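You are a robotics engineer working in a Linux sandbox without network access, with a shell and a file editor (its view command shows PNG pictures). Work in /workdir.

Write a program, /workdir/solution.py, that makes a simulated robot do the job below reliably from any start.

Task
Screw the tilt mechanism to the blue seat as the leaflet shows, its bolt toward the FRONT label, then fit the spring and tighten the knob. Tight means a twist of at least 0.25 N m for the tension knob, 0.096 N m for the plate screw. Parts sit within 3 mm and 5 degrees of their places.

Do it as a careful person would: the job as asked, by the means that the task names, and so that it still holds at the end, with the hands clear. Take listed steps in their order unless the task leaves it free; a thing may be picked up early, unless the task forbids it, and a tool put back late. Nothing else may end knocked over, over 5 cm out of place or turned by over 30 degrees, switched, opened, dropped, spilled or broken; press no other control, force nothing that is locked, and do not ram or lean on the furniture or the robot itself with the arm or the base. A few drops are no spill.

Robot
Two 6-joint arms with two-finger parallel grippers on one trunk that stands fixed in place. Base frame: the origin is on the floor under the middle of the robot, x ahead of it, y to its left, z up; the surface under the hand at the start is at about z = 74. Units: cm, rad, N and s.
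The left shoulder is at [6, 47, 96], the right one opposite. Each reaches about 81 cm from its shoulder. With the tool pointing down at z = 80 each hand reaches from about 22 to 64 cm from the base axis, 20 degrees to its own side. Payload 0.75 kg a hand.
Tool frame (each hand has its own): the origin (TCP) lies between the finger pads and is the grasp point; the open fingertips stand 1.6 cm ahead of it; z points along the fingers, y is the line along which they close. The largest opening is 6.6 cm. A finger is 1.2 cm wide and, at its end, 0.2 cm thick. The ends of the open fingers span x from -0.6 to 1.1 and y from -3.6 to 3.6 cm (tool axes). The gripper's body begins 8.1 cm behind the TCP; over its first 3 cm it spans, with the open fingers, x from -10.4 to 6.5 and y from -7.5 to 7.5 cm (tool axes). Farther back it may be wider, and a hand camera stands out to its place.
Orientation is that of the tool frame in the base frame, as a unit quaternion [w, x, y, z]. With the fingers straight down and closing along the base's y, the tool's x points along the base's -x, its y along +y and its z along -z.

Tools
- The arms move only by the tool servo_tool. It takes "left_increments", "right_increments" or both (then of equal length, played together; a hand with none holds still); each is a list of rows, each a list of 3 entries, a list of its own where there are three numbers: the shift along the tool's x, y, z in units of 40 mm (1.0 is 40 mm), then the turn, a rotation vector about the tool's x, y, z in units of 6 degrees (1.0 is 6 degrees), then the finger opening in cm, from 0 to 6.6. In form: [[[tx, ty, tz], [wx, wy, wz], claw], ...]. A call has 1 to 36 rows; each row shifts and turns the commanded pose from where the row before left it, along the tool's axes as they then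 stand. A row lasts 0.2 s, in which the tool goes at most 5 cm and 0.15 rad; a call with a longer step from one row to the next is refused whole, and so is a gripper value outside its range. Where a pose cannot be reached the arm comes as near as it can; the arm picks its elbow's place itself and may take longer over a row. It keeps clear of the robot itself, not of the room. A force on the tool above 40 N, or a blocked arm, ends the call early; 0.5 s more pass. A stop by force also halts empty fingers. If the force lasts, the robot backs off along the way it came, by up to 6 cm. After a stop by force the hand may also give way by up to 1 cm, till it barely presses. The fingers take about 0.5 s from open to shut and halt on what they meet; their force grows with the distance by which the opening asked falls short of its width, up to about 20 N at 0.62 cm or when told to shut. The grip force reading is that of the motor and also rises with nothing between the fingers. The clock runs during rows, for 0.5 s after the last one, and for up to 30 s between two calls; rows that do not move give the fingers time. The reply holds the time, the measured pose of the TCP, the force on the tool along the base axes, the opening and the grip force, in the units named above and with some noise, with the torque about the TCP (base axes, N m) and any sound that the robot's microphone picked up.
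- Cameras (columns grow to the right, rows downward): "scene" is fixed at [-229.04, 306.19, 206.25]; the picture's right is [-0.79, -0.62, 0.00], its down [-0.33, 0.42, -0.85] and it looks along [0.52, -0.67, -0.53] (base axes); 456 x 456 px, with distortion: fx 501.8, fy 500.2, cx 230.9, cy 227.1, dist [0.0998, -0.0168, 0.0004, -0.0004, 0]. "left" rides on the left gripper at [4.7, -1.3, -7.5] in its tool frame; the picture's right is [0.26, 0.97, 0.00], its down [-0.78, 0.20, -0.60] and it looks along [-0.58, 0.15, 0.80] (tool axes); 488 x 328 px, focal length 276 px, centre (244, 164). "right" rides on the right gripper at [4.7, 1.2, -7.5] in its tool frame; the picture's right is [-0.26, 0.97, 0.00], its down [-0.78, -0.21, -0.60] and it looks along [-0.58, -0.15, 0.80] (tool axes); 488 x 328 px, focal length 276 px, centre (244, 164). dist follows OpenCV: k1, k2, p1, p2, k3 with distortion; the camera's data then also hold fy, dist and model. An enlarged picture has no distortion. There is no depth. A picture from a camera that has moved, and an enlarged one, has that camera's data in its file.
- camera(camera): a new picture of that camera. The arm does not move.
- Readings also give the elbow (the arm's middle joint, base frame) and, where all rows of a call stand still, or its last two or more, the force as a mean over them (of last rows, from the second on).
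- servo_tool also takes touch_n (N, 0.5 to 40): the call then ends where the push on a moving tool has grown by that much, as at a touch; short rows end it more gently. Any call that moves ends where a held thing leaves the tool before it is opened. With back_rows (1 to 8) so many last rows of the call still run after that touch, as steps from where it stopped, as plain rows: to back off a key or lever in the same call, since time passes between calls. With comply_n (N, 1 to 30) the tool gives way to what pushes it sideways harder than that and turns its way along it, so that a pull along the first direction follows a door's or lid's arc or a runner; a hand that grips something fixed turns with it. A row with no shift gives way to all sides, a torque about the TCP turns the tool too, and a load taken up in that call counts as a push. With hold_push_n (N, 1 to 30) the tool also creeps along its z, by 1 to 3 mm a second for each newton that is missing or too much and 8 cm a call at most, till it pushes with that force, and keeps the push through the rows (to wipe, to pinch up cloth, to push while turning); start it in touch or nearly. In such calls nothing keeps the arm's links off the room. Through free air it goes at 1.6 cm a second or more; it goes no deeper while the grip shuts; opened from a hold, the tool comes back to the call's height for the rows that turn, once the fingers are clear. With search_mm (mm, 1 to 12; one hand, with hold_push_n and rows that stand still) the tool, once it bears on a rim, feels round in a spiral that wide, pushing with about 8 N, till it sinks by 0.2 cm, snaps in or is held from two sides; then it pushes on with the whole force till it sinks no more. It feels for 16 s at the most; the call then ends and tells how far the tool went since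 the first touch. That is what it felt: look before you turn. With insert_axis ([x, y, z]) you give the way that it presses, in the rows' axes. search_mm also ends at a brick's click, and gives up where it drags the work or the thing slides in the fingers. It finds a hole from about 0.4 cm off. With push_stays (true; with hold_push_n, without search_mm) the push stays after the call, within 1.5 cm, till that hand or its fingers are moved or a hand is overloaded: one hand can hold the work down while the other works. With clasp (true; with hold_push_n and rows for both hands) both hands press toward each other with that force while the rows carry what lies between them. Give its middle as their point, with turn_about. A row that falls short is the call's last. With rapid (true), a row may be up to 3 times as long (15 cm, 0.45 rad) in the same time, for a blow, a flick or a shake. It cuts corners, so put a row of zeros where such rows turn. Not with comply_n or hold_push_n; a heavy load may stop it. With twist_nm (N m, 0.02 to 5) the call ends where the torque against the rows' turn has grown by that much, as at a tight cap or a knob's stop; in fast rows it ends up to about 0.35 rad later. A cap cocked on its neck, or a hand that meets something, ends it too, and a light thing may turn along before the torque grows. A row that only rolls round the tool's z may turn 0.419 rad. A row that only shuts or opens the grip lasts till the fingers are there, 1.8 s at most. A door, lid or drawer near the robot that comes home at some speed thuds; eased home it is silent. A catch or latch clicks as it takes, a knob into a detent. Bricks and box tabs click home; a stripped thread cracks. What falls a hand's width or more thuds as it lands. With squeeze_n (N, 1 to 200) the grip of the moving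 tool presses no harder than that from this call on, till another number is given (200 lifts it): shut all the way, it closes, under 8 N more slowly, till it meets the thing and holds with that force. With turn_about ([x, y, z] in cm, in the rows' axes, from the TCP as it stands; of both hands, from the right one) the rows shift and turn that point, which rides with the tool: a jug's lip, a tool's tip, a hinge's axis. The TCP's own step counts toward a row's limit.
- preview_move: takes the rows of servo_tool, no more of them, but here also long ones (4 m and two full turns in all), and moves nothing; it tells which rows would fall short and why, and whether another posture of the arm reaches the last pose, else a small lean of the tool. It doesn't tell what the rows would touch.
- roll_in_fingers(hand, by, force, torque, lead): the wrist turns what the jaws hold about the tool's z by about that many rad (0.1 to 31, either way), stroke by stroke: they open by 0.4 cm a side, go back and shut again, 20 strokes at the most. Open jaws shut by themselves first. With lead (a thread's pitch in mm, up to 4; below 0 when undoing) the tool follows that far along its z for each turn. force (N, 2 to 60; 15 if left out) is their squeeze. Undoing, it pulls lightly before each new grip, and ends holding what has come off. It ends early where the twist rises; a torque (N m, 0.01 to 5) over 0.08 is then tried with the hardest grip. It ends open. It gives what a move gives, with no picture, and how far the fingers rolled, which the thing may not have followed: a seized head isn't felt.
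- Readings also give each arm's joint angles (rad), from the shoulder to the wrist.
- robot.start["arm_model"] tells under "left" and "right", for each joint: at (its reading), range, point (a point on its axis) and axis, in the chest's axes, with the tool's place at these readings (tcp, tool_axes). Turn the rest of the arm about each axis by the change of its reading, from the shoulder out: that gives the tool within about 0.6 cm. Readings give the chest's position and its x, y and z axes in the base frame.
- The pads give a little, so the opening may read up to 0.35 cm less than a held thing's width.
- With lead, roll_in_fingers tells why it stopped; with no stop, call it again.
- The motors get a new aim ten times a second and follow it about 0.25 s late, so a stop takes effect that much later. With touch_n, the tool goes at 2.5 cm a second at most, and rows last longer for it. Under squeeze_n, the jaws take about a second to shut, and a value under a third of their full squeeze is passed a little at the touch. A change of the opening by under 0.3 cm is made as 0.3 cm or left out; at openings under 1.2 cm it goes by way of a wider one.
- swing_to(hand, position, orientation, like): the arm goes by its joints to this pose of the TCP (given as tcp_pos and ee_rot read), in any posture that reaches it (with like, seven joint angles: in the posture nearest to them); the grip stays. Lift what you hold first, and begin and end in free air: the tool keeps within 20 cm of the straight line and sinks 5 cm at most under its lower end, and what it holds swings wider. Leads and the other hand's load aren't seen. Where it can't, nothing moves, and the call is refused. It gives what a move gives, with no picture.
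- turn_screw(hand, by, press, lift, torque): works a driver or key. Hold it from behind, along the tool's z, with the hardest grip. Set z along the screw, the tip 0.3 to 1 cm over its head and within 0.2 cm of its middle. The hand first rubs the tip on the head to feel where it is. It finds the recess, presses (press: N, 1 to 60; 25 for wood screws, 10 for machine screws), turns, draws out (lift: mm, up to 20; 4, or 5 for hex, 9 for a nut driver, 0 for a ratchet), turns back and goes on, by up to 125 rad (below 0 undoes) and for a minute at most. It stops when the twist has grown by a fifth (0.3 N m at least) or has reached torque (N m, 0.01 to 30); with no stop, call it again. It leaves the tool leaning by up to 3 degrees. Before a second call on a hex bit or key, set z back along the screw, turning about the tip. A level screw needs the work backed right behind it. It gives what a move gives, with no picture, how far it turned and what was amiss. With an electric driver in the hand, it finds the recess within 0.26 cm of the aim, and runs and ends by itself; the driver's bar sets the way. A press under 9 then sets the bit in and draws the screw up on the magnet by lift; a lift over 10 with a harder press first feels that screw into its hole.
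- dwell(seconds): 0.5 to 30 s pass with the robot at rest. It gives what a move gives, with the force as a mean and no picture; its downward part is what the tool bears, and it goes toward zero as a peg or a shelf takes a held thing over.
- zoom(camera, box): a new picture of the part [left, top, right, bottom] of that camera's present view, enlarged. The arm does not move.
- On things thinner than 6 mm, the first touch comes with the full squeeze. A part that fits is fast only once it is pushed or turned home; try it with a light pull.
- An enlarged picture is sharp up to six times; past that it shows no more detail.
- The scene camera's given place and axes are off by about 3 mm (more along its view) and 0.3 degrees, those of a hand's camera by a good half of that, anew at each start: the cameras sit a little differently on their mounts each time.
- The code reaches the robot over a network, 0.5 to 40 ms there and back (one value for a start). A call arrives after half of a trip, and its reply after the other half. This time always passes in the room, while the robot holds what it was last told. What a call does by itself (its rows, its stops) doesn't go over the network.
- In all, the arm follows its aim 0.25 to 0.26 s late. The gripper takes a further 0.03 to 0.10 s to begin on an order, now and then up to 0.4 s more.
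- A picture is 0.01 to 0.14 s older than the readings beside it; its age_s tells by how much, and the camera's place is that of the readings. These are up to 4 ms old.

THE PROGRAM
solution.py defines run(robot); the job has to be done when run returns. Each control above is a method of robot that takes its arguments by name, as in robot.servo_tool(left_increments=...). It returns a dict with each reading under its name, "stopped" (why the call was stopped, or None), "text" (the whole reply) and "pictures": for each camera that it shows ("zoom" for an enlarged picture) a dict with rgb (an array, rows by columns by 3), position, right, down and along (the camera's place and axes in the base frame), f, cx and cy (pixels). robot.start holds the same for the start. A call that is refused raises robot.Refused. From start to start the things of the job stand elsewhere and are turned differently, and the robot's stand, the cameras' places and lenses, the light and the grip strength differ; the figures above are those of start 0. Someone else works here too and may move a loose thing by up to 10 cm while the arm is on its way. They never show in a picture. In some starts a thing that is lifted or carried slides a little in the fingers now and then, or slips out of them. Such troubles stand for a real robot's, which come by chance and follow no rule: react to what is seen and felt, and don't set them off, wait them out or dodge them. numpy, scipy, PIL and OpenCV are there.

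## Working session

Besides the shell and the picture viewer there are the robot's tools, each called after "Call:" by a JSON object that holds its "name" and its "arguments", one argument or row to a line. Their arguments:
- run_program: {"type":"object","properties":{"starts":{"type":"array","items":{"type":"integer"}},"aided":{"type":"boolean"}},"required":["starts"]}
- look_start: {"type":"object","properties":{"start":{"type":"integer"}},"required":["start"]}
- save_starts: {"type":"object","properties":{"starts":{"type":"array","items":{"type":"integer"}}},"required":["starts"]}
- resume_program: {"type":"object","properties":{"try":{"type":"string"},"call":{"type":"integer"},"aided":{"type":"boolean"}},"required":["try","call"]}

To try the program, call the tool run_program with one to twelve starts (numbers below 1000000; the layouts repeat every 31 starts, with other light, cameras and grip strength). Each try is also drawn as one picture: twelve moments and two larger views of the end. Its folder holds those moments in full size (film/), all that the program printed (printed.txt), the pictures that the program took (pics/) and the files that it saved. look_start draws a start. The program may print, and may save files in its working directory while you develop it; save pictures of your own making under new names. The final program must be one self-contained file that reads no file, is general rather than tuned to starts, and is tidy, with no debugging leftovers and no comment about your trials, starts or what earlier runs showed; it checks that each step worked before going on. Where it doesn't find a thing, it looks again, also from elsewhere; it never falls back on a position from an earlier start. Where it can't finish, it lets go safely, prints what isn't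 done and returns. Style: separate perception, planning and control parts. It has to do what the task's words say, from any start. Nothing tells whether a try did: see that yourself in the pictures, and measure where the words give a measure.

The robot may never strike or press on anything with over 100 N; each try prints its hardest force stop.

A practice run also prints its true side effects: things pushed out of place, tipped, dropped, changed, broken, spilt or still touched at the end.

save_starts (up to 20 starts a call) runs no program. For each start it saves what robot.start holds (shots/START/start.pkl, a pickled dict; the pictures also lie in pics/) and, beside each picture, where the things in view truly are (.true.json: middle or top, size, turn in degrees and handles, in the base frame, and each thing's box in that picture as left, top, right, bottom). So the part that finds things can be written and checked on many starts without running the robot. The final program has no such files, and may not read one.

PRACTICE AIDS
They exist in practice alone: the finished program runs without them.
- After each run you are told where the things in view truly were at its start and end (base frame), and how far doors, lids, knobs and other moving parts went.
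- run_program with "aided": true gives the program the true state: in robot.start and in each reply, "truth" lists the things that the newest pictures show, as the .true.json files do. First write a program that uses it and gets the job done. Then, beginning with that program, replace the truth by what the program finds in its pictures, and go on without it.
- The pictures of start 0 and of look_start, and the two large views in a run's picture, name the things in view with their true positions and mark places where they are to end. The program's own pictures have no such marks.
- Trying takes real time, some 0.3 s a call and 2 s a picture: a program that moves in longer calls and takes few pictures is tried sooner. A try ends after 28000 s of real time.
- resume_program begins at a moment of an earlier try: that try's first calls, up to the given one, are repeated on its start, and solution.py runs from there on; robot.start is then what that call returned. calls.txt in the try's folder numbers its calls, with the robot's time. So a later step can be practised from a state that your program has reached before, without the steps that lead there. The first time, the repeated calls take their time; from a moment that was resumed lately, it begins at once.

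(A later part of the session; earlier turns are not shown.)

```bash
cd /workdir && ls && ls src dev && wc -l src/*.py && cat mk.sh ck.sh par.sh sh.sh
```

```text
D.pkl
ck.sh
dev
last.sh
lg.py
m1.png
m2.png
mk.sh
mm.py
mont.py
o.txt
old
par.sh
pics
runs
sh.sh
shots
solution.py
src
start0
t1.py
t10.py
t11.py
t12.py
t13.py
t14.py
t15.py
t16.py
t17.py
t18.py
t19.py
t2.py
t20.py
t21.py
t22.py
t23.py
t24.py
t25.py
t26.py
t27.py
t28.py
t29.py
t3.py
t30.py
t31.py
t4.py
t5.py
t6.py
t7.py
t8.py
t9.py
tab.py
tab2.py
dev:
an.py
e1.py
e10.py
e11.py
e12.py
e13.py
e14.py
e15.py
e16.py
e17.py
e18.py
e19.py
e2.py
e20.py
e21.py
e22.py
e23.py
e24.py
e25.py
e26.py
e27.py
e28.py
e29.py
e3.py
e30.py
e31.py
e32.py
e33.py
e33a.py
e33b.py
e34.py
e35.py
e4.py
e5.py
e6.py
e7.py
e8.py
e9.py
fine.py
kin.py
off.py
plot.py
rec.py
rec2.py
xlib.py

src:
10_geometry.py
20_vision.py
25_parts.py
30_perception.py
40_planning.py
50_control.py
60_task.py
62_mechanism.py
63_screws.py
  230 src/10_geometry.py
  260 src/20_vision.py
  107 src/25_parts.py
  126 src/30_perception.py
  239 src/40_planning.py
  253 src/50_control.py
  159 src/60_task.py
  182 src/62_mechanism.py
  132 src/63_screws.py
 1688 total
#!/bin/bash
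cd /workdir; cat src/[1-6]*.py dev/rec2.py "$@" > solution.py
#!/bin/bash
# ck.sh checkpointfile devfile
cd /workdir; cat src/[1-6]*.py dev/rec2.py $2 > solution.py
python - "$1" >> solution.py <<'P'
import sys,base64,zlib,pickle
b=open(sys.argv[1],'rb').read(); print('CKPT=%r'%base64.b64encode(zlib.compress(b))); print('call',pickle.loads(b)[0],file=sys.stderr)
P
#!/bin/bash
# par.sh name devfile runs... : embeds several checkpoints, chosen by the clock at the resume
cd /workdir; n=$1; f=$2; shift; shift; cat src/[1-6]*.py dev/rec2.py $f > solution.py
python - $n "$@" >> solution.py <<'P'
import sys,base64,zlib,pickle
d={}
for r in sys.argv[2:]:
    b=open(f'{r}/{sys.argv[1]}.ck','rb').read(); n=pickle.loads(b)[0]; L=pickle.load(open(r+'/log.pkl','rb'))
    first=[l for l in open(r+'/o.txt') if 'checkpoint '+sys.argv[1]+' ' in l][-1].split(); t=float(first[first.index('t')+1])
    d[t]=base64.b64encode(zlib.compress(b)); print(r,'call',n,file=sys.stderr)
print('CKPT=%r'%d)
P
#!/bin/bash
# sh.sh N [pattern to drop] : shows the log of a run
for d in runs/$1*; do echo "== $d"; grep -v '^    \|^  File\|^$' $d/o.txt | grep -v "${2:-@@@}" | sed 's/  */ /g' | cut -c1-${W:-150} | tail -${N:-70}; done
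```

```bash
cd /workdir && cat src/10_geometry.py src/20_vision.py
```

```text
import itertools
import math

import cv2
import numpy as np
from scipy.optimize import least_squares, nnls
from scipy.spatial import ConvexHull
from scipy.spatial.transform import Rotation

# ======================================================================================
# Geometry and arm kinematics (cm, rad)
# ======================================================================================

UP = np.array([0.0, 0.0, 1.0])
DOWN = np.diag([-1.0, 1.0, -1.0])
deg = math.radians


class Failure(Exception):
    """A step could not be done."""


def rot_x(a):
    c, s = math.cos(a), math.sin(a)
    return np.array([[1.0, 0, 0], [0, c, -s], [0, s, c]])


def rot_y(a):
    c, s = math.cos(a), math.sin(a)
    return np.array([[c, 0, s], [0, 1.0, 0], [-s, 0, c]])


def rot_z(a):
    c, s = math.cos(a), math.sin(a)
    return np.array([[c, -s, 0], [s, c, 0], [0, 0, 1.0]])


def exp_rot(v):
    return cv2.Rodrigues(np.asarray(v, float).reshape(3, 1))[0]


def log_rot(R):
    return Rotation.from_matrix(R).as_rotvec()


def nearest_rotation(M):
    u, _, vt = np.linalg.svd(M)
    return u @ vt


def unit(v):
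    return np.asarray(v, float) / np.linalg.norm(v)


def norm(v):
    return float(np.linalg.norm(v))


def wrap(a, period=2 * math.pi):
    return (a + period / 2) % period - period / 2


def turn_between(a, b):
    """The shortest rotation that takes direction a to direction b."""
    a, b = unit(a), unit(b)
    axis = np.cross(a, b)
    return exp_rot(axis / max(norm(axis), 1e-12) * math.atan2(norm(axis), a @ b))


class Pose:
    """A rigid placement: x -> R x + p."""

    def __init__(self, p=(0.0, 0.0, 0.0), R=None):
        self.p = np.array(p, float)
        self.R = np.eye(3) if R is None else np.array(R, float)

    def __call__(self, points):
        return np.asarray(points, float) @ self.R.T + self.p

    def __matmul__(self, other):
        return Pose(self(other.p), self.R @ other.R)

    def inverse(self):
        return Pose(-self.R.T @ self.p, self.R.T)

    def shifted(self, offset):
        return Pose(self.p + np.asarray(offset, float), self.R)

    def nudged(self, v):
        """Shifted by v[:3] and turned about its own origin by the rotation vector v[3:]."""
        return Pose(self.p + v[:3], exp_rot(v[3:6]) @ self.R)

    def turned_about(self, point, R):
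        return Pose(point + R @ (self.p - point), R @ self.R)

    def toward(self, other, share):
        return self.nudged(np.r_[other.p - self.p, log_rot(other.R @ self.R.T)] * share)

    @property
    def yaw(self):
        return math.atan2(self.R[1, 0], self.R[0, 0])


def leaning(azimuth, lean, roll=0.0):
    """A tool orientation: leaned from straight down toward an azimuth, then rolled about its z."""
    return rot_z(azimuth) @ rot_y(-lean) @ DOWN @ rot_z(roll)


class Arm:
    """One arm. Joint vectors are motor readings; the calibration maps them to true poses."""

    LOW = np.array([-3.054, -1.815, 0.035, -3.054, -1.833, -3.054])
    HIGH = np.array([3.054, 1.222, 3.107, 3.054, 2.199, 3.054])
    # Spread of the calibration: joint zeros, shift and tilt of the base, shift and turn of the camera.
    SPREAD = np.array([0.015, 0.01, 0.01, 0.03, 0.03, 0.05, 0.15, 0.15, 0.2] + [0.006] * 2 + [0.22] * 3 + [0.003] * 3)

    def __init__(self, name, start):
        model = start["arm_model"][name]
        points = np.array(model["point"])
        self.name = name
        self.side = 1.0 if name == "right" else -1.0
        self.shoulder = np.round(points[1] + start["chest position"], 1)
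        self.upper = np.array([5.96, 0.0, 30.0])
        self.fore = 30.0
        self.hand = 19.97
        s = self.side
        self.nominal_mount = Pose([4.714, 1.25 * s, -7.51], nearest_rotation(
            [[-0.2563 * s, -0.7760, -0.5764], [0.9666, -0.2057 * s, -0.1529 * s], [0.0, -0.5963, 0.8028]]))
        self.calibrate(np.zeros(len(self.SPREAD)))

    def calibrate(self, values):
        self.values = np.array(values)
        self.zero = self.values[:6]
        tilt = exp_rot([values[9], values[10], 0.0])
        self.base = Pose(self.shoulder + values[6:9] - tilt @ self.shoulder, tilt)
        self.mount = self.nominal_mount.nudged(self.values[11:17])

    def chain(self, q):
        """Nominal tool pose, a point on each joint's axis, and the axes."""
        s = self.side
        R1 = rot_z(s * q[0])
        R2 = R1 @ rot_y(q[1])
        R3 = R2 @ rot_y(q[2])
        R4 = R3 @ rot_z(s * q[3])
        R5 = R4 @ rot_y(q[4])
        R6 = R5 @ rot_z(s * q[5])
        elbow = self.shoulder + R2 @ self.upper
        wrist = elbow + R3[:, 2] * self.fore
        points = np.array([self.shoulder, self.shoulder, elbow, wrist, wrist, wrist])
        axes = np.array([s * UP, R1[:, 1], R1[:, 1], s * R3[:, 2], R4[:, 1], s * R5[:, 2]])
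        return Pose(wrist + R6[:, 2] * self.hand, R6), points, axes

    def links(self, postures):
        """For many postures at once: true elbows, wrists and tool orientations."""
        q = np.atleast_2d(postures) + self.zero
        s = self.side
        upper = Rotation.from_euler("ZY", np.c_[s * q[:, 0], q[:, 1]]).as_matrix()
        fore = Rotation.from_euler("ZY", np.c_[s * q[:, 0], q[:, 1] + q[:, 2]]).as_matrix()
        tool = fore @ Rotation.from_euler("ZYZ", q[:, 3:] * [s, 1, s]).as_matrix()
        elbow = self.shoulder + upper @ self.upper
        return self.base(elbow), self.base(elbow + fore[:, :, 2] * self.fore), self.base.R @ tool

    def tool(self, q):
        return self.base @ self.chain(q + self.zero)[0]

    def camera(self, q):
        return self.tool(q) @ self.mount

    def jacobian(self, q, point=(0.0, 0.0, 0.0)):
        pose, points, axes = self.chain(q)
        return np.vstack([np.cross(axes, pose(point) - points).T, axes.T])

    def weight(self, q):
        """The torque (N m) that the arm's own weight puts on each joint."""
        pose, points, axes = self.chain(q)
        parts = (0.3 * points[1] + 0.7 * points[2], 7.8, 2), ((points[2] + points[3]) / 2, 5.4, 3), \
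            (pose([-0.5, 0, -11]), 7.4, 6)
        return sum((np.cross(place - points, -newtons * UP) * axes).sum(1) * (np.arange(6) < joints)
                   for place, newtons, joints in parts) / 100

    def joints_of(self, reply):
        """The joint readings, sharpened by the finer reading of the tool's pose."""
        q = np.delete(np.array(reply[self.name + "_joint angles"], float), 2)
        w, x, y, z = reply[self.name + "_ee_rot"]
        pose, J = self.chain(q)[0], self.jacobian(q)
        turn = log_rot(Rotation.from_quat([x, y, z, w]).as_matrix() @ pose.R.T)
        A = np.vstack([J[:3] / 0.012, J[3:] / 0.0008, np.eye(6) / 0.0006])
        b = np.r_[(reply[self.name + "_tcp_pos"] - pose.p) / 0.012, turn / 0.0008, np.zeros(6)]
        return q + np.linalg.lstsq(A, b, rcond=None)[0]

    def postures(self, pose, margin=0.05):
        """The elbow-up joint vectors that put the tool at a true pose."""
        pose = self.base.inverse() @ pose
        d = pose.p - pose.R[:, 2] * self.hand - self.shoulder
        length, offset = norm(self.upper), math.atan2(self.upper[0], self.upper[2])
        c = (d @ d - length ** 2 - self.fore ** 2) / (2 * length * self.fore)
        if abs(c) >= 1:
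            return []
        bend, pan = math.acos(c), math.atan2(d[1], d[0])
        lift = (math.atan2(math.hypot(d[0], d[1]), d[2]) - offset
                - math.atan2(self.fore * math.sin(bend), length + self.fore * c))
        M = (rot_z(pan) @ rot_y(lift + bend + offset)).T @ pose.R
        found = []
        for k in (1.0, -1.0):
            q = np.array([self.side * pan, lift, bend + offset,
                          self.side * math.atan2(k * M[1, 2], k * M[0, 2]),
                          k * math.acos(min(1.0, max(-1.0, M[2, 2]))),
                          self.side * math.atan2(k * M[2, 1], -k * M[2, 0])])
            if (q > self.LOW + margin).all() and (q < self.HIGH - margin).all():
                found.append(q - self.zero)
        return found

    def between(self, a, b, count):
        """Postures from a to b on which the tool turns evenly about one axis; None if the wrist cannot follow."""
        path = np.linspace(a, b, count) + self.zero
        begin, end = self.chain(path[0])[0].R, self.chain(path[-1])[0].R
        tool = Rotation.from_rotvec(np.outer(np.linspace(0, 1, count), log_rot(end @ begin.T))).as_matrix() @ begin
        fore = Rotation.from_euler("ZY", np.c_[self.side * path[:, 0], path[:, 1] + path[:, 2]]).as_matrix()
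        M, k = fore.transpose(0, 2, 1) @ tool, math.copysign(1.0, path[0, 4])
        path[:, 3] = self.side * np.arctan2(k * M[:, 1, 2], k * M[:, 0, 2])
        path[:, 4] = k * np.arccos(M[:, 2, 2].clip(-1, 1))
        path[:, 5] = self.side * np.arctan2(k * M[:, 2, 1], -k * M[:, 2, 0])
        path -= self.zero
        smooth = np.abs(np.diff(path, axis=0)).max() < 0.5 and norm(path[-1] - b) < 0.01
        return path if smooth and (path > self.LOW + 0.02).all() and (path < self.HIGH - 0.02).all() else None

    def solve(self, pose, near, margin=0.05):
        """The posture for a pose that lies nearest to another one, or None."""
        return min(self.postures(pose, margin), key=lambda q: norm(q - near), default=None)


# ======================================================================================
# Perception
# ======================================================================================

FOCAL = 275.5
SIZE = np.array([488.0, 328.0])


class View:
    """A picture of a hand's camera. Its place follows the arm's calibration."""

    FINGER = np.array([(x, y, z) for xs, ys, z in (((-0.6, 0.6), (-0.05, 0.3), 1.7), ((-2.0, 2.4), (-0.05, 2.0), -2.8),
                                                   ((-2.8, 3.3), (-0.05, 2.6), -4.6), ((-2.8, 3.3), (-0.05, 2.6), -6.2))
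                       for x in xs for y in ys])
    FINGER_FACES = ConvexHull(FINGER).equations

    def __init__(self, arm, q, gap, picture=None, spheres=None):
        """spheres are the centres and radii that cover the other arm."""
        self.arm = arm
        self.q = q
        self.gap = gap
        self.spheres = spheres
        self.f, self.centre = FOCAL, SIZE / 2
        self._clear = None
        if picture is not None:
            self.rgb = picture["rgb"].astype(np.float32)
            self.f, self.centre = picture["f"], np.array([picture["cx"], picture["cy"]])

    @property
    def pose(self):
        return self.arm.camera(self.q)

    def project(self, points):
        local = self.pose.inverse()(points)
        return local[..., :2] / np.maximum(local[..., 2:], 0.1) * self.f + self.centre

    def rays(self, pixels):
        flat = (np.asarray(pixels, float) - self.centre) / self.f
        return np.concatenate([flat, np.ones_like(flat[..., :1])], axis=-1) @ self.pose.R.T

    def on_level(self, pixels, z):
        """Where the pixels' rays meet a level plane."""
        rays, eye = self.rays(pixels), self.pose.p
        return eye + rays * (z - eye[2]) / rays[..., 2:]

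    def shows(self, points, border=1.0, slack=0.1):
        """Which points lie in the picture and not behind a finger or the other arm."""
        pixels = self.project(points)
        seen = ((pixels > border) & (pixels < SIZE - border)).all(-1)
        eye = self.arm.mount.p
        sight = self.arm.tool(self.q).inverse()(points) - eye
        for side in (np.array([1, 1, 1]), np.array([1, -1, 1])):
            outside = self.FINGER_FACES[:, :3] @ (eye * side - [0, self.gap / 2, 0]) + self.FINGER_FACES[:, 3] - slack
            rate = (sight * side) @ self.FINGER_FACES[:, :3].T + 1e-9
            crossing = -outside / rate
            seen &= np.where(rate < 0, crossing, 0).max(-1) > np.where(rate > 0, crossing, 1).min(-1).clip(max=1)
        if self.spheres is not None:
            sight, centres = points - self.pose.p, self.spheres[0] - self.pose.p
            along, length = sight @ centres.T, (sight ** 2).sum(-1, keepdims=True)
            share = np.clip(along / length, 0, 1)
            seen &= ((centres ** 2).sum(1) - 2 * share * along + share ** 2 * length > self.spheres[1] ** 2).all(-1)
        return seen

    def clear(self):
        """A coarse picture of where distant things would show."""
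        if self._clear is None:
            pixels = np.dstack(np.meshgrid(np.arange(2, SIZE[0], 4), np.arange(2, SIZE[1], 4)))
            self._clear = self.shows(self.pose.p + 60 * self.rays(pixels), 0, 0.3).astype(np.uint8)
        return self._clear

    def sample(self, points):
        """The colours at a grid of points in space."""
        pixels = (self.project(points) - 0.5).astype(np.float32)
        return cv2.remap(self.rgb, pixels[..., 0], pixels[..., 1], cv2.INTER_CUBIC, borderMode=cv2.BORDER_REPLICATE)

    def grain(self, point):
        """The size of a pixel at a point."""
        return norm(point - self.pose.p) / self.f


def brightness(rgb):
    return np.log(np.maximum(rgb.mean(-1), 0) + 25)


def warmth(rgb):
    """High for yellow, orange and wood; near zero for grey, black and steel."""
    return 4 * (rgb[..., 0] - rgb[..., 2]) / (np.maximum(rgb.sum(-1), 0) + 90)


def redness(rgb):
    """High for wood; near zero for the table, grey and steel."""
    return 12 * (rgb[..., 0] - rgb[..., 1]) / (np.maximum(rgb.sum(-1), 0) + 90)


class Outline:
    """Points along an edge, with the directions that lead from its higher shade to its lower one.

    A wall of some depth may hang from the edge, facing outward (depth > 0) or inward (depth < 0).
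    Where that wall shows, the edge to be seen is its foot. A glossy edge may be brighter on either side.
    """

    def __init__(self, points, outward, shade=brightness, depth=0.0, glossy=False):
        self.points = np.array(points, float)
        self.outward = np.array(outward, float)
        self.shade = shade
        self.depth = depth
        self.glossy = glossy

    def part(self, which):
        return Outline(self.points[which], self.outward[which], self.shade, self.depth, self.glossy)

    @classmethod
    def circle(cls, centre, radius, sign=1, count=48, **options):
        """A level circle; with sign 1 the shade is higher inside."""
        angles = np.arange(count) * 2 * math.pi / count
        spokes = np.c_[np.cos(angles), np.sin(angles), np.zeros(count)]
        return cls(centre + radius * spokes, sign * spokes, **options)

    @classmethod
    def polygon(cls, corners, z, sign=1, spacing=0.3, **options):
        """A level polygon with its corners counter-clockwise."""
        points, outward = [], []
        for a, b in zip(corners, np.roll(corners, -1, axis=0)):
            count, along = max(1, round(norm(b - a) / spacing)), unit(b - a)
            points += [[*(a + (b - a) * (i + 0.5) / count), z] for i in range(count)]
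            outward += [[sign * along[1], -sign * along[0], 0.0]] * count
        return cls(points, outward, **options)

    @classmethod
    def rectangle(cls, low, high, z, **options):
        return cls.polygon(np.array([low, (high[0], low[1]), high, (low[0], high[1])], float), z, **options)

    def at(self, pose, eye):
        """The edge as it shows from a point when its thing is at a pose."""
        points, outward = pose(self.points), self.outward @ pose.R.T
        wall = self.depth * ((eye - points) * outward).sum(1) > 0
        return Outline(points - np.outer(wall * abs(self.depth), pose.R[:, 2]), outward, self.shade)

    def trace(self, view, reach):
        """For each point: how far outward the edge really lies, how clear it is (0 to 1), and if it is in view."""
        across = np.linalg.norm(view.project(self.points + 0.01 * self.outward) - view.project(self.points), axis=1)
        step = np.maximum(0.005 / np.maximum(across, 1e-6), reach / 30)
        marks = np.arange(-36, 37)
        offsets = step[:, None] * marks
        strip = self.shade(view.sample(self.points[:, None] + offsets[..., None] * self.outward[:, None]))
        fall = -cv2.sepFilter2D(strip, -1, np.float32([-1, -3, -4, -3, 0, 3, 4, 3, 1]) / 11, np.float32([1]))
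        best = np.where(np.abs(offsets) <= np.maximum(reach, step[:, None]), fall, -9)[:, 1:-1].argmax(1) + 1
        before, peak, after = (fall[np.arange(len(best)), best + k] for k in (-1, 0, 1))
        fraction = np.clip((before - after) / np.minimum(2 * (before - 2 * peak + after), -1e-6), -1, 1)
        found = (marks[best] + fraction) * step
        shown = view.shows(self.points + found[:, None] * self.outward, 3, 0.25)
        real = (peak >= before) & (peak >= after) & shown
        return found, real * np.clip(peak / 0.15 - 0.2, 0, 1), shown


def robust_solve(A, b, weights, scale, prior):
    """Least squares that lets go of residuals well beyond scale. Gives the solution and each row's last weight."""
    x = np.zeros(A.shape[1])
    for spread in scale * np.array([30, 10, 5, 3, 2, 1.5, 1, 1, 1]):
        w = weights / (1 + ((A @ x - b) / spread) ** 2) ** 2
        x = np.linalg.solve(A.T @ (A * w[:, None]) + np.diag((scale / np.asarray(prior)) ** 2), A.T @ (w * b))
    return x, w


def fit_outlines(views, outlines, pose, reach, free="xy", needed=0.6):
    """Moves a pose until its outlines lie on the edges in the views.

    free names what may change: x, y, z, t (turn), a and b (tilts). Gives the pose and the share of the points in
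    view that fit; if less than the needed part of them is in view, the lacking ones count as misfits.
    """
    prior = [(3.0 if name in "xyz" else 0.5) if name in free else 1e-7 for name in "xyzabt"] + [0.03] * len(outlines)
    scale = max(0.02, 0.6 * min(view.grain(pose.p) for view in views))
    for share in (1.0, 0.5, 0.25):
        rows, misses, weights, in_view = [], [], [], 0
        for view, (k, outline) in itertools.product(views, enumerate(outlines)):
            placed = outline.at(pose, view.pose.p)
            found, clear, shown = placed.trace(view, max(reach * share, 2.5 * scale))
            sight = placed.points - view.pose.p
            tangent = np.cross(placed.outward, pose.R[:, 2])
            normal = np.cross(tangent, sight)
            normal *= (np.sign((normal * placed.outward).sum(1)) / np.linalg.norm(normal, axis=1))[:, None]
            slant = (normal * placed.outward).sum(1)
            growth = np.zeros((len(found), len(outlines)))
            growth[:, k] = 1
            rows.append(np.c_[normal, np.cross(placed.points - pose.p, normal), growth])
            misses.append(found * slant)
            weights.append(clear)
            in_view += shown.sum()
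        change, weights = robust_solve(np.vstack(rows), np.concatenate(misses), np.concatenate(weights), scale, prior)
        pose = pose.nudged(change)
    return pose, weights.sum() / max(in_view, needed * len(weights) / len(views))


class Plan:
    """A view redrawn as seen from straight above, on the level of a centre point."""

    def __init__(self, view, centre, half, step):
        cells = math.ceil(half / step)
        size, camera = (2 * cells + 1,) * 2, view.pose
        self.corner, self.step = centre - [cells * step, cells * step, 0], step
        local = camera.R.T @ np.c_[[step, 0, 0], [0, step, 0], self.corner - camera.p]
        rgb, spacing = view.rgb, step / view.grain(centre)
        if spacing > 1.3:
            rgb = cv2.GaussianBlur(rgb, (0, 0), 0.4 * spacing)

        def redrawn(image, shrink, **options):
            f, (cx, cy) = view.f / shrink, view.centre / shrink - 0.5
            return cv2.warpPerspective(image, np.array([[f, 0, cx], [0, f, cy], [0, 0, 1]]) @ local, size, **options)

        self.rgb = redrawn(rgb, 1, flags=cv2.INTER_CUBIC | cv2.WARP_INVERSE_MAP, borderMode=cv2.BORDER_REPLICATE)
        ahead = local[2, 0] * np.arange(size[0]) + local[2, 1] * np.arange(size[0])[:, None] + local[2, 2] > 1
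        self.seen = ahead & (redrawn(view.clear(), 4, flags=cv2.INTER_NEAREST | cv2.WARP_INVERSE_MAP) > 0)
        self.blur = max(1.0, 0.8 * view.grain(centre) / step)

    def slopes(self, shade):
        """The direction of the shade's fall; of unit length where there is a clear edge."""
        image = cv2.GaussianBlur(shade(self.rgb), (0, 0), self.blur)
        gx, gy = (cv2.Sobel(image, -1, *order) * self.blur / 8 for order in ((1, 0), (0, 1)))
        size = np.sqrt(gx ** 2 + gy ** 2 + 0.035 ** 2)
        return -gx / size * self.seen, -gy / size * self.seen


def facing(x, y, glossy):
    """A direction; for glossy edges with its angle doubled, so that opposite directions agree."""
    return (x * x - y * y, 2 * x * y) if glossy else (x, y)


def search(views, outlines, centre, half, step, yaws=(0.0,), count=1, needed=0.6):
    """The places within half of a centre where level outlines match the views best: (score, pose) pairs."""
    rim = math.ceil(max(np.linalg.norm(o.points[:, :2], axis=1).max() for o in outlines) / step) + 1
    outlines = outlines + [Outline(o.points - abs(o.depth) * UP, o.outward, o.shade) for o in outlines if abs(o.depth) > 1]
    layers = []
    for z, shade, glossy in dict.fromkeys((o.points[0, 2], o.shade, o.glossy) for o in outlines):
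        plans = [Plan(view, centre + z * UP, half + rim * step, step) for view in views]
        own = [o for o in outlines if (o.points[0, 2], o.shade, o.glossy) == (z, shade, glossy)]
        maps = [[*facing(*plan.slopes(shade), glossy), plan.seen] for plan in plans]
        layers.append((np.vstack([o.points for o in own]), np.vstack([o.outward for o in own]), glossy,
                       np.sum(maps, axis=0, dtype=np.float32)))
    enough = 1.15 * needed * sum(len(o.points) for o in outlines) * min(len(views), 1.5)
    best = turn = None
    for yaw in yaws:
        sums = 0
        for points, outward, glossy, maps in layers:
            cells = np.round(points @ rot_z(yaw).T / step).astype(int) + rim
            kernels = np.zeros((3, 2 * rim + 1, 2 * rim + 1), np.float32)
            for kernel, values in zip(kernels, [*facing(*(outward @ rot_z(yaw).T).T[:2], glossy), 1.0]):
                np.add.at(kernel, (cells[:, 1], cells[:, 0]), values)
            sums = sums + np.array([cv2.filter2D(image, -1, kernel)[rim:-rim, rim:-rim]
                                    for image, kernel in zip(maps, kernels)])
        score = (sums[0] + sums[1]) / np.maximum(sums[2], enough)
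        turn = np.full(score.shape, yaw) if best is None else np.where(score > best, yaw, turn)
        best = score if best is None else np.maximum(best, score)
    found = []
    for _ in range(count):
        row, column = np.unravel_index(best.argmax(), best.shape)
        offset = (np.array([column, row]) - len(best) // 2) * step
        found.append((float(best[row, column]), Pose(centre + np.r_[offset, 0], rot_z(turn[row, column]))))
        cv2.circle(best, (int(column), int(row)), rim, -1.0, -1)
    return found
```

```bash
cd /workdir && cat src/25_parts.py src/30_perception.py
```

```text
# ---- the things: their sizes, and the edges by which they are known

TABLE = 74.0


def grid(xs, ys, z=0.0):
    return np.array([[(x, y, z) for x in xs] for y in ys])


class Seat:
    """Frame: the middle of the inserts, on the upturned underside; x toward the FRONT label."""

    TOP = TABLE + 5.8
    HOLES = np.array([[10.5, 7.5, 0], [-10.5, 7.5, 0], [-10.5, -7.5, 0], [10.5, -7.5, 0]])
    NUT = [Outline.circle([0, 0, 0], 0.92), Outline.circle([0, 0, 0], 0.29, -1, count=24),
           Outline.circle([0, 0, 0], 0.92, shade=warmth, count=24)]
    LABEL = grid(np.linspace(12.8, 15.2, 7), np.linspace(-3.5, 3.5, 15))


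def mirrored(quarter):
    """A polygon from its corners in the first quadrant."""
    half = np.vstack([quarter, np.array(quarter)[::-1] * [-1, 1]])
    return np.vstack([half, -half])


class Mechanism:
    """Frame: the middle of the holes, on the plate's underside; x toward the bolt."""

    NAME, STEP, PERIOD, SCORE, SHARE = "tilt mechanism", 0.3, 2 * math.pi, 0.35, 0.35
    PLATE, HOLE = 0.28, 0.367
    BOLT = np.array([5.5, 0.0, 9.76])
    RIM = Outline.polygon(mirrored([(11.52, 0.5), (11.65, 3.3), (12.0, 6.0), (12.0, 8.3), (11.5, 8.9), (9.3, 8.9),
                                    (8.7, 8.2), (8.05, 6.85), (6.8, 5.6), (4.6, 4.8), (0.5, 4.64)]),
                          PLATE, -1, 0.6, depth=-PLATE)
    MARKS = [Outline.rectangle((-10.0, -2.3), (-8.0, 2.3), PLATE), Outline.circle([-2.2, 0, 5.08], 1.9, count=32),
             Outline.circle([-2.2, 0, 5.08], 1.5, -1, count=32)]
    EDGES = [RIM] + MARKS
    BOXES = [((-12, -9, 0), (12, 9, 0.3)), ((-4.7, -2.8, 0), (8.2, 2.8, 4.0)), ((-4.1, -1.9, 0), (-0.3, 1.9, 5.1)),
             ((5.0, -0.5, 0), (6.0, 0.5, 9.8)), ((-5.5, 0, 0), (0.5, 19.7, 3.2))]
    SPHERES = ([(x, y, 0.6, 0.6) for x in (-11.4, 11.4) for y in (-8.3, -3, 3, 8.3)]
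               + [(x, 0, 2.5, 2.8) for x in (-3, 2, 6)] + [(5.5, 0, 9, 0.8), (-2.5, 11, 2.3, 1), (-2.5, 17.5, 2.3, 2.2)])
    WEIGHT, WIDTH = 11.0, 5.57
    GRIPS = [Pose([0.3, 0, z], leaning(0, deg(lean))) for z, lean in ((2.3, 0), (2.3, 12), (2.6, 25), (3.0, 38))]
    # Places on the housing's walls that a fingertip can push, and the way of the push.
    PUSHES = np.array([[(x, -2.8, 3.0), (0, 1, 0)] for x in (-3.9, 0.8, 3.0, 7.4)]
                      + [[(x, 2.8, 3.0), (0, -1, 0)] for x in (1.5, 7.4)]
                      + [[(x, y, 3.0), (way, 0, 0)] for x, way in ((-4.7, 1), (8.2, -1)) for y in (-1.9, 0, 1.9)]
                      + [[(x, 2.8 * side, 3.0), unit((way, -side, 0))] for x, way in ((-4.7, 1), (8.2, -1)) for side in (-1, 1)])
    MIDDLE_OF_WEIGHT, GYRATION = np.array([0.8, 0.6, 0.0]), 8.0


class ScrewBlock:
    NAME, STEP, PERIOD, SCORE, SHARE = "screw block", 0.25, math.pi, 0.25, 0.4
    EDGES = [Outline.rectangle((-7.5, -2.2), (7.5, 2.2), 2.0, shade=redness, depth=2.0)]
    HEADS = np.array([[x, 0, 3.15] for x in (-5.25, -1.75, 1.75, 5.25)])
    BOXES = [((-7.5, -2.2, 0), (7.5, 2.2, 2.0)), ((-5.8, -0.5, 0), (5.8, 0.5, 3.15))]


class Screw:
    """Frame: the middle of the head's top."""

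    TIP = np.array([0.0, 0.0, -2.0])
    WIDTH = 1.0
    STANDING = Seat.TOP + 1.3
    ON_PLATE = [Outline.circle([0, 0, 0], 0.41, count=70), Outline.circle([0, 0, -0.13], 0.525, count=70, glossy=True)]
    ON_WOOD = [Outline.circle([0, 0, -0.13], 0.525, -1, count=90, shade=redness)]
    SPHERES = [(0, 0, -0.3, 0.55), (0, 0, -1.6, 0.4)]

    @staticmethod
    def pinch(head, R):
        """The tool's pose that holds the head by the lower corner of the fingertips."""
        return Pose(head - 0.25 * UP - R @ [-0.33 * R[2, 0], 0.0, 1.3], R)


class Spring:
    NAME, STEP, PERIOD, SCORE, SHARE = "spring", 0.12, 0, 0.4, 0.3
    HEIGHT = 4.0
    EDGES = [Outline.circle([0, 0, 3.8], 1.05, -1), Outline.circle([0, 0, 3.8], 1.5, -1, shade=warmth, depth=-3.6)]
    BOXES = [((-1.5, -1.5, 0), (1.5, 1.5, HEIGHT))]


class Knob:
    NAME, STEP, PERIOD, SCORE, SHARE = "tension knob", 0.15, 0, 0.55, 0.5
    HEIGHT = 4.8
    EDGES = [Outline.circle([0, 0, HEIGHT], 2.08), Outline.circle([0, 0, HEIGHT], 0.42, -1, count=24)]
    BOXES = [((-2.6, -2.6, 0), (2.6, 2.6, HEIGHT))]


class ToolBlock:
    """Frame: x toward the electric driver's hole."""

    NAME, STEP, PERIOD, SCORE, SHARE = "tool block", 0.3, math.pi, 0.2, 0.3
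    EDGES = [Outline.rectangle((-9.5, -3.5), (9.5, 3.5), 7.0, shade=redness, depth=7.0, spacing=0.4)]
    HOLE = np.array([4.2, 0.0, 0.6])
    BOXES = [((-9.5, -3.5, 0), (9.5, 3.5, 7.0)), ((-6.0, -1.8, 0), (-2.4, 1.8, 19.7))]


class Driver:
    """Frame: the tip of the bit."""

    NAME, STEP, PERIOD, SCORE, SHARE = "electric screwdriver", 0.08, math.pi / 2, 0.3, 0.35
    LENGTH = 22.0
    EDGES = [Outline.polygon(mirrored([(0.5, 0.08), (0.08, 0.08), (0.08, 0.5)]), LENGTH, -1, 0.08, shade=warmth),
             Outline.rectangle((-2.05, -2.05), (2.05, 2.05), LENGTH - 0.2, shade=warmth, depth=10.5)]
    BOXES = [((-2.1, -2.6, 8.6), (2.1, 2.1, LENGTH)), ((-0.4, -0.4, 0), (0.4, 0.4, 9))]


# ---- finding the things

def locate(views, kind, centre, half, yaw=None, needed=0.6):
    """Looks for an upright thing of a kind within half of a centre, and near a yaw if that is given."""
    if kind.PERIOD == 0:
        yaws = [0.0]
    else:
        turn = 1.5 * kind.STEP / max(np.linalg.norm(o.points[:, :2], axis=1).max() for o in kind.EDGES)
        yaws = np.arange(0, kind.PERIOD, turn) if yaw is None else yaw + np.arange(-3, 4) * turn
    fits = [fit_outlines(views, kind.EDGES, pose, 2 * kind.STEP, "xyt" if kind.PERIOD else "xy", needed)
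            for score, pose in search(views, kind.EDGES, centre, half, kind.STEP, yaws, 2, needed) if score > kind.SCORE]
    pose, share = max(fits, key=lambda fit: fit[1], default=(None, 0.0))
    return pose if share > kind.SHARE else None


def find_hole(view, centre, half):
    """The middle of a hole in the plate, on the seat's level; None if none shows."""
    top, foot = (Outline.circle([0, 0, z], Mechanism.HOLE, count=90, glossy=True) for z in (Mechanism.PLATE, 0.0))
    far_side = foot.outward @ (view.pose.p - centre) < -0.3 * norm((view.pose.p - centre)[:2])
    score, pose = search([view], [top, foot.part(far_side)], centre, half, 0.015)[0]
    return pose.p if score > 0.36 else None


def find_head(view, centre, half, on_wood):
    """The middle of an upright screw's head, on the level of centre; None if none shows."""
    score, pose = search([view], Screw.ON_WOOD if on_wood else Screw.ON_PLATE, centre, half, 0.02)[0]
    print('      head %.2f' % score, pose.p - centre)
    return pose.p if score > (0.7 if on_wood else 0.45) else None


def find_nuts(view, centre, half):
    """The seat's threaded inserts that show in a view, as points on the seat's level."""
    found = []
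    for score, pose in search([view], Seat.NUT, centre, half, 0.1, count=6):
        if score > 0.55 and view.shows(Outline.circle(pose.p, 1.0).points, 3, 0.3).all():
            pose, share = fit_outlines([view], Seat.NUT[:2], pose, 0.25)
            if share > 0.55:
                found.append(pose.p)
    return np.array(found).reshape(-1, 3)


def fit_level(model, found):
    """The level pose that brings model points nearest to found points."""
    a, b = model - model.mean(0), found - found.mean(0)
    R = rot_z(math.atan2((a[:, 0] * b[:, 1] - a[:, 1] * b[:, 0]).sum(), (a[:, :2] * b[:, :2]).sum()))
    return Pose(found.mean(0) - R @ model.mean(0), R)


def seat_from_nuts(found):
    """The seat's pose but for a half turn, from three or four inserts; None if they form no such pattern."""
    for count in (4, 3):
        for chosen in itertools.permutations(found, count):
            for model in (Seat.HOLES[:count], Seat.HOLES[-count:]):
                pose = fit_level(model, np.array(chosen))
                if np.linalg.norm(pose(model) - chosen, axis=1).max() < 1.6:
                    return pose
    return None


def label_side(views, seat):
    """+1 if the yellow FRONT label lies toward the pose's x, -1 if it lies opposite, 0 if that is unclear."""
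    shares = []
    for side in (1, -1):
        spots = seat(Seat.LABEL * [side, 1, 1])
        values = np.concatenate([warmth(view.sample(spots))[view.shows(spots, 2, 0.3)] for view in views])
        shares.append((values > 0.7).mean() if len(values) > 30 else None)
    front, back = shares
    if front is None or back is None or abs(front - back) < 0.3:
        return 0
    return 1 if front > back else -1


class Calibration:
    """Fits both arms' errors and the seat's place to sightings of the seat's inserts."""

    def __init__(self, arms):
        self.arms = arms
        self.sightings = []

    def add(self, view, seat, found):
        """Notes the found inserts that lie near their expected places; gives their number."""
        gaps = np.linalg.norm(seat(Seat.HOLES)[:, None] - found, axis=2)
        pairs = [(k, row.argmin()) for k, row in enumerate(gaps) if len(row) and row.min() < 5]
        if pairs:
            holes, picks = np.array(pairs).T
            self.sightings.append((view, holes, view.project(found[picks])))
        return len(pairs)

    def solve(self, seat):
        """Gives the seat's pose and each view's miss in pixels."""
        size = len(Arm.SPREAD)

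        def misses(values):
            for i, arm in enumerate(self.arms):
                arm.calibrate(values[3 + i * size:3 + (i + 1) * size] * Arm.SPREAD)
            holes = seat.nudged(np.array([values[0], values[1], 0, 0, 0, values[2] / 20]))(Seat.HOLES)
            return [view.project(holes[which]) - pixels for view, which, pixels in self.sightings]

        def residuals(values):
            return np.concatenate([miss.ravel() / 0.25 for miss in misses(values)] + [values[:3] / 10, values[3:] / 1.5])

        begin = np.concatenate([np.zeros(3)] + [arm.values / Arm.SPREAD for arm in self.arms])
        values = least_squares(residuals, begin, loss="soft_l1", f_scale=3, max_nfev=30, ftol=1e-5).x
        errors = np.array([np.abs(miss).max() for miss in misses(values)])
        return seat.nudged(np.array([values[0], values[1], 0, 0, 0, values[2] / 20])), errors

    @staticmethod
    def telling(arm, postures, points, count):
        """Of many postures, the few whose pictures of the points tell most about the arm's errors."""
        values, slopes = arm.values, []
        views = [View(arm, q, 6.6) for q in postures]
        shown = [points[view.shows(points, 20, 0.8)] for view in views]
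        for change in np.vstack([np.zeros(len(values)), np.diag(0.1 * Arm.SPREAD)]):
            arm.calibrate(values + change)
            slopes.append([view.project(part).ravel() for view, part in zip(views, shown)])
        arm.calibrate(values)
        gains = [np.array(pixels[1:]) - pixels[0] for pixels in zip(*slopes)]
        gains = [J @ J.T / (0.1 * 0.25) ** 2 for J in gains]
        known, chosen = np.eye(len(values)), []
        for _ in range(min(count, len(gains))):
            chosen.append(max((i for i in range(len(gains)) if i not in chosen),
                              key=lambda i: np.linalg.slogdet(known + gains[i])[1]))
            known = known + gains[chosen[-1]]
        return [postures[i] for i in chosen]
```

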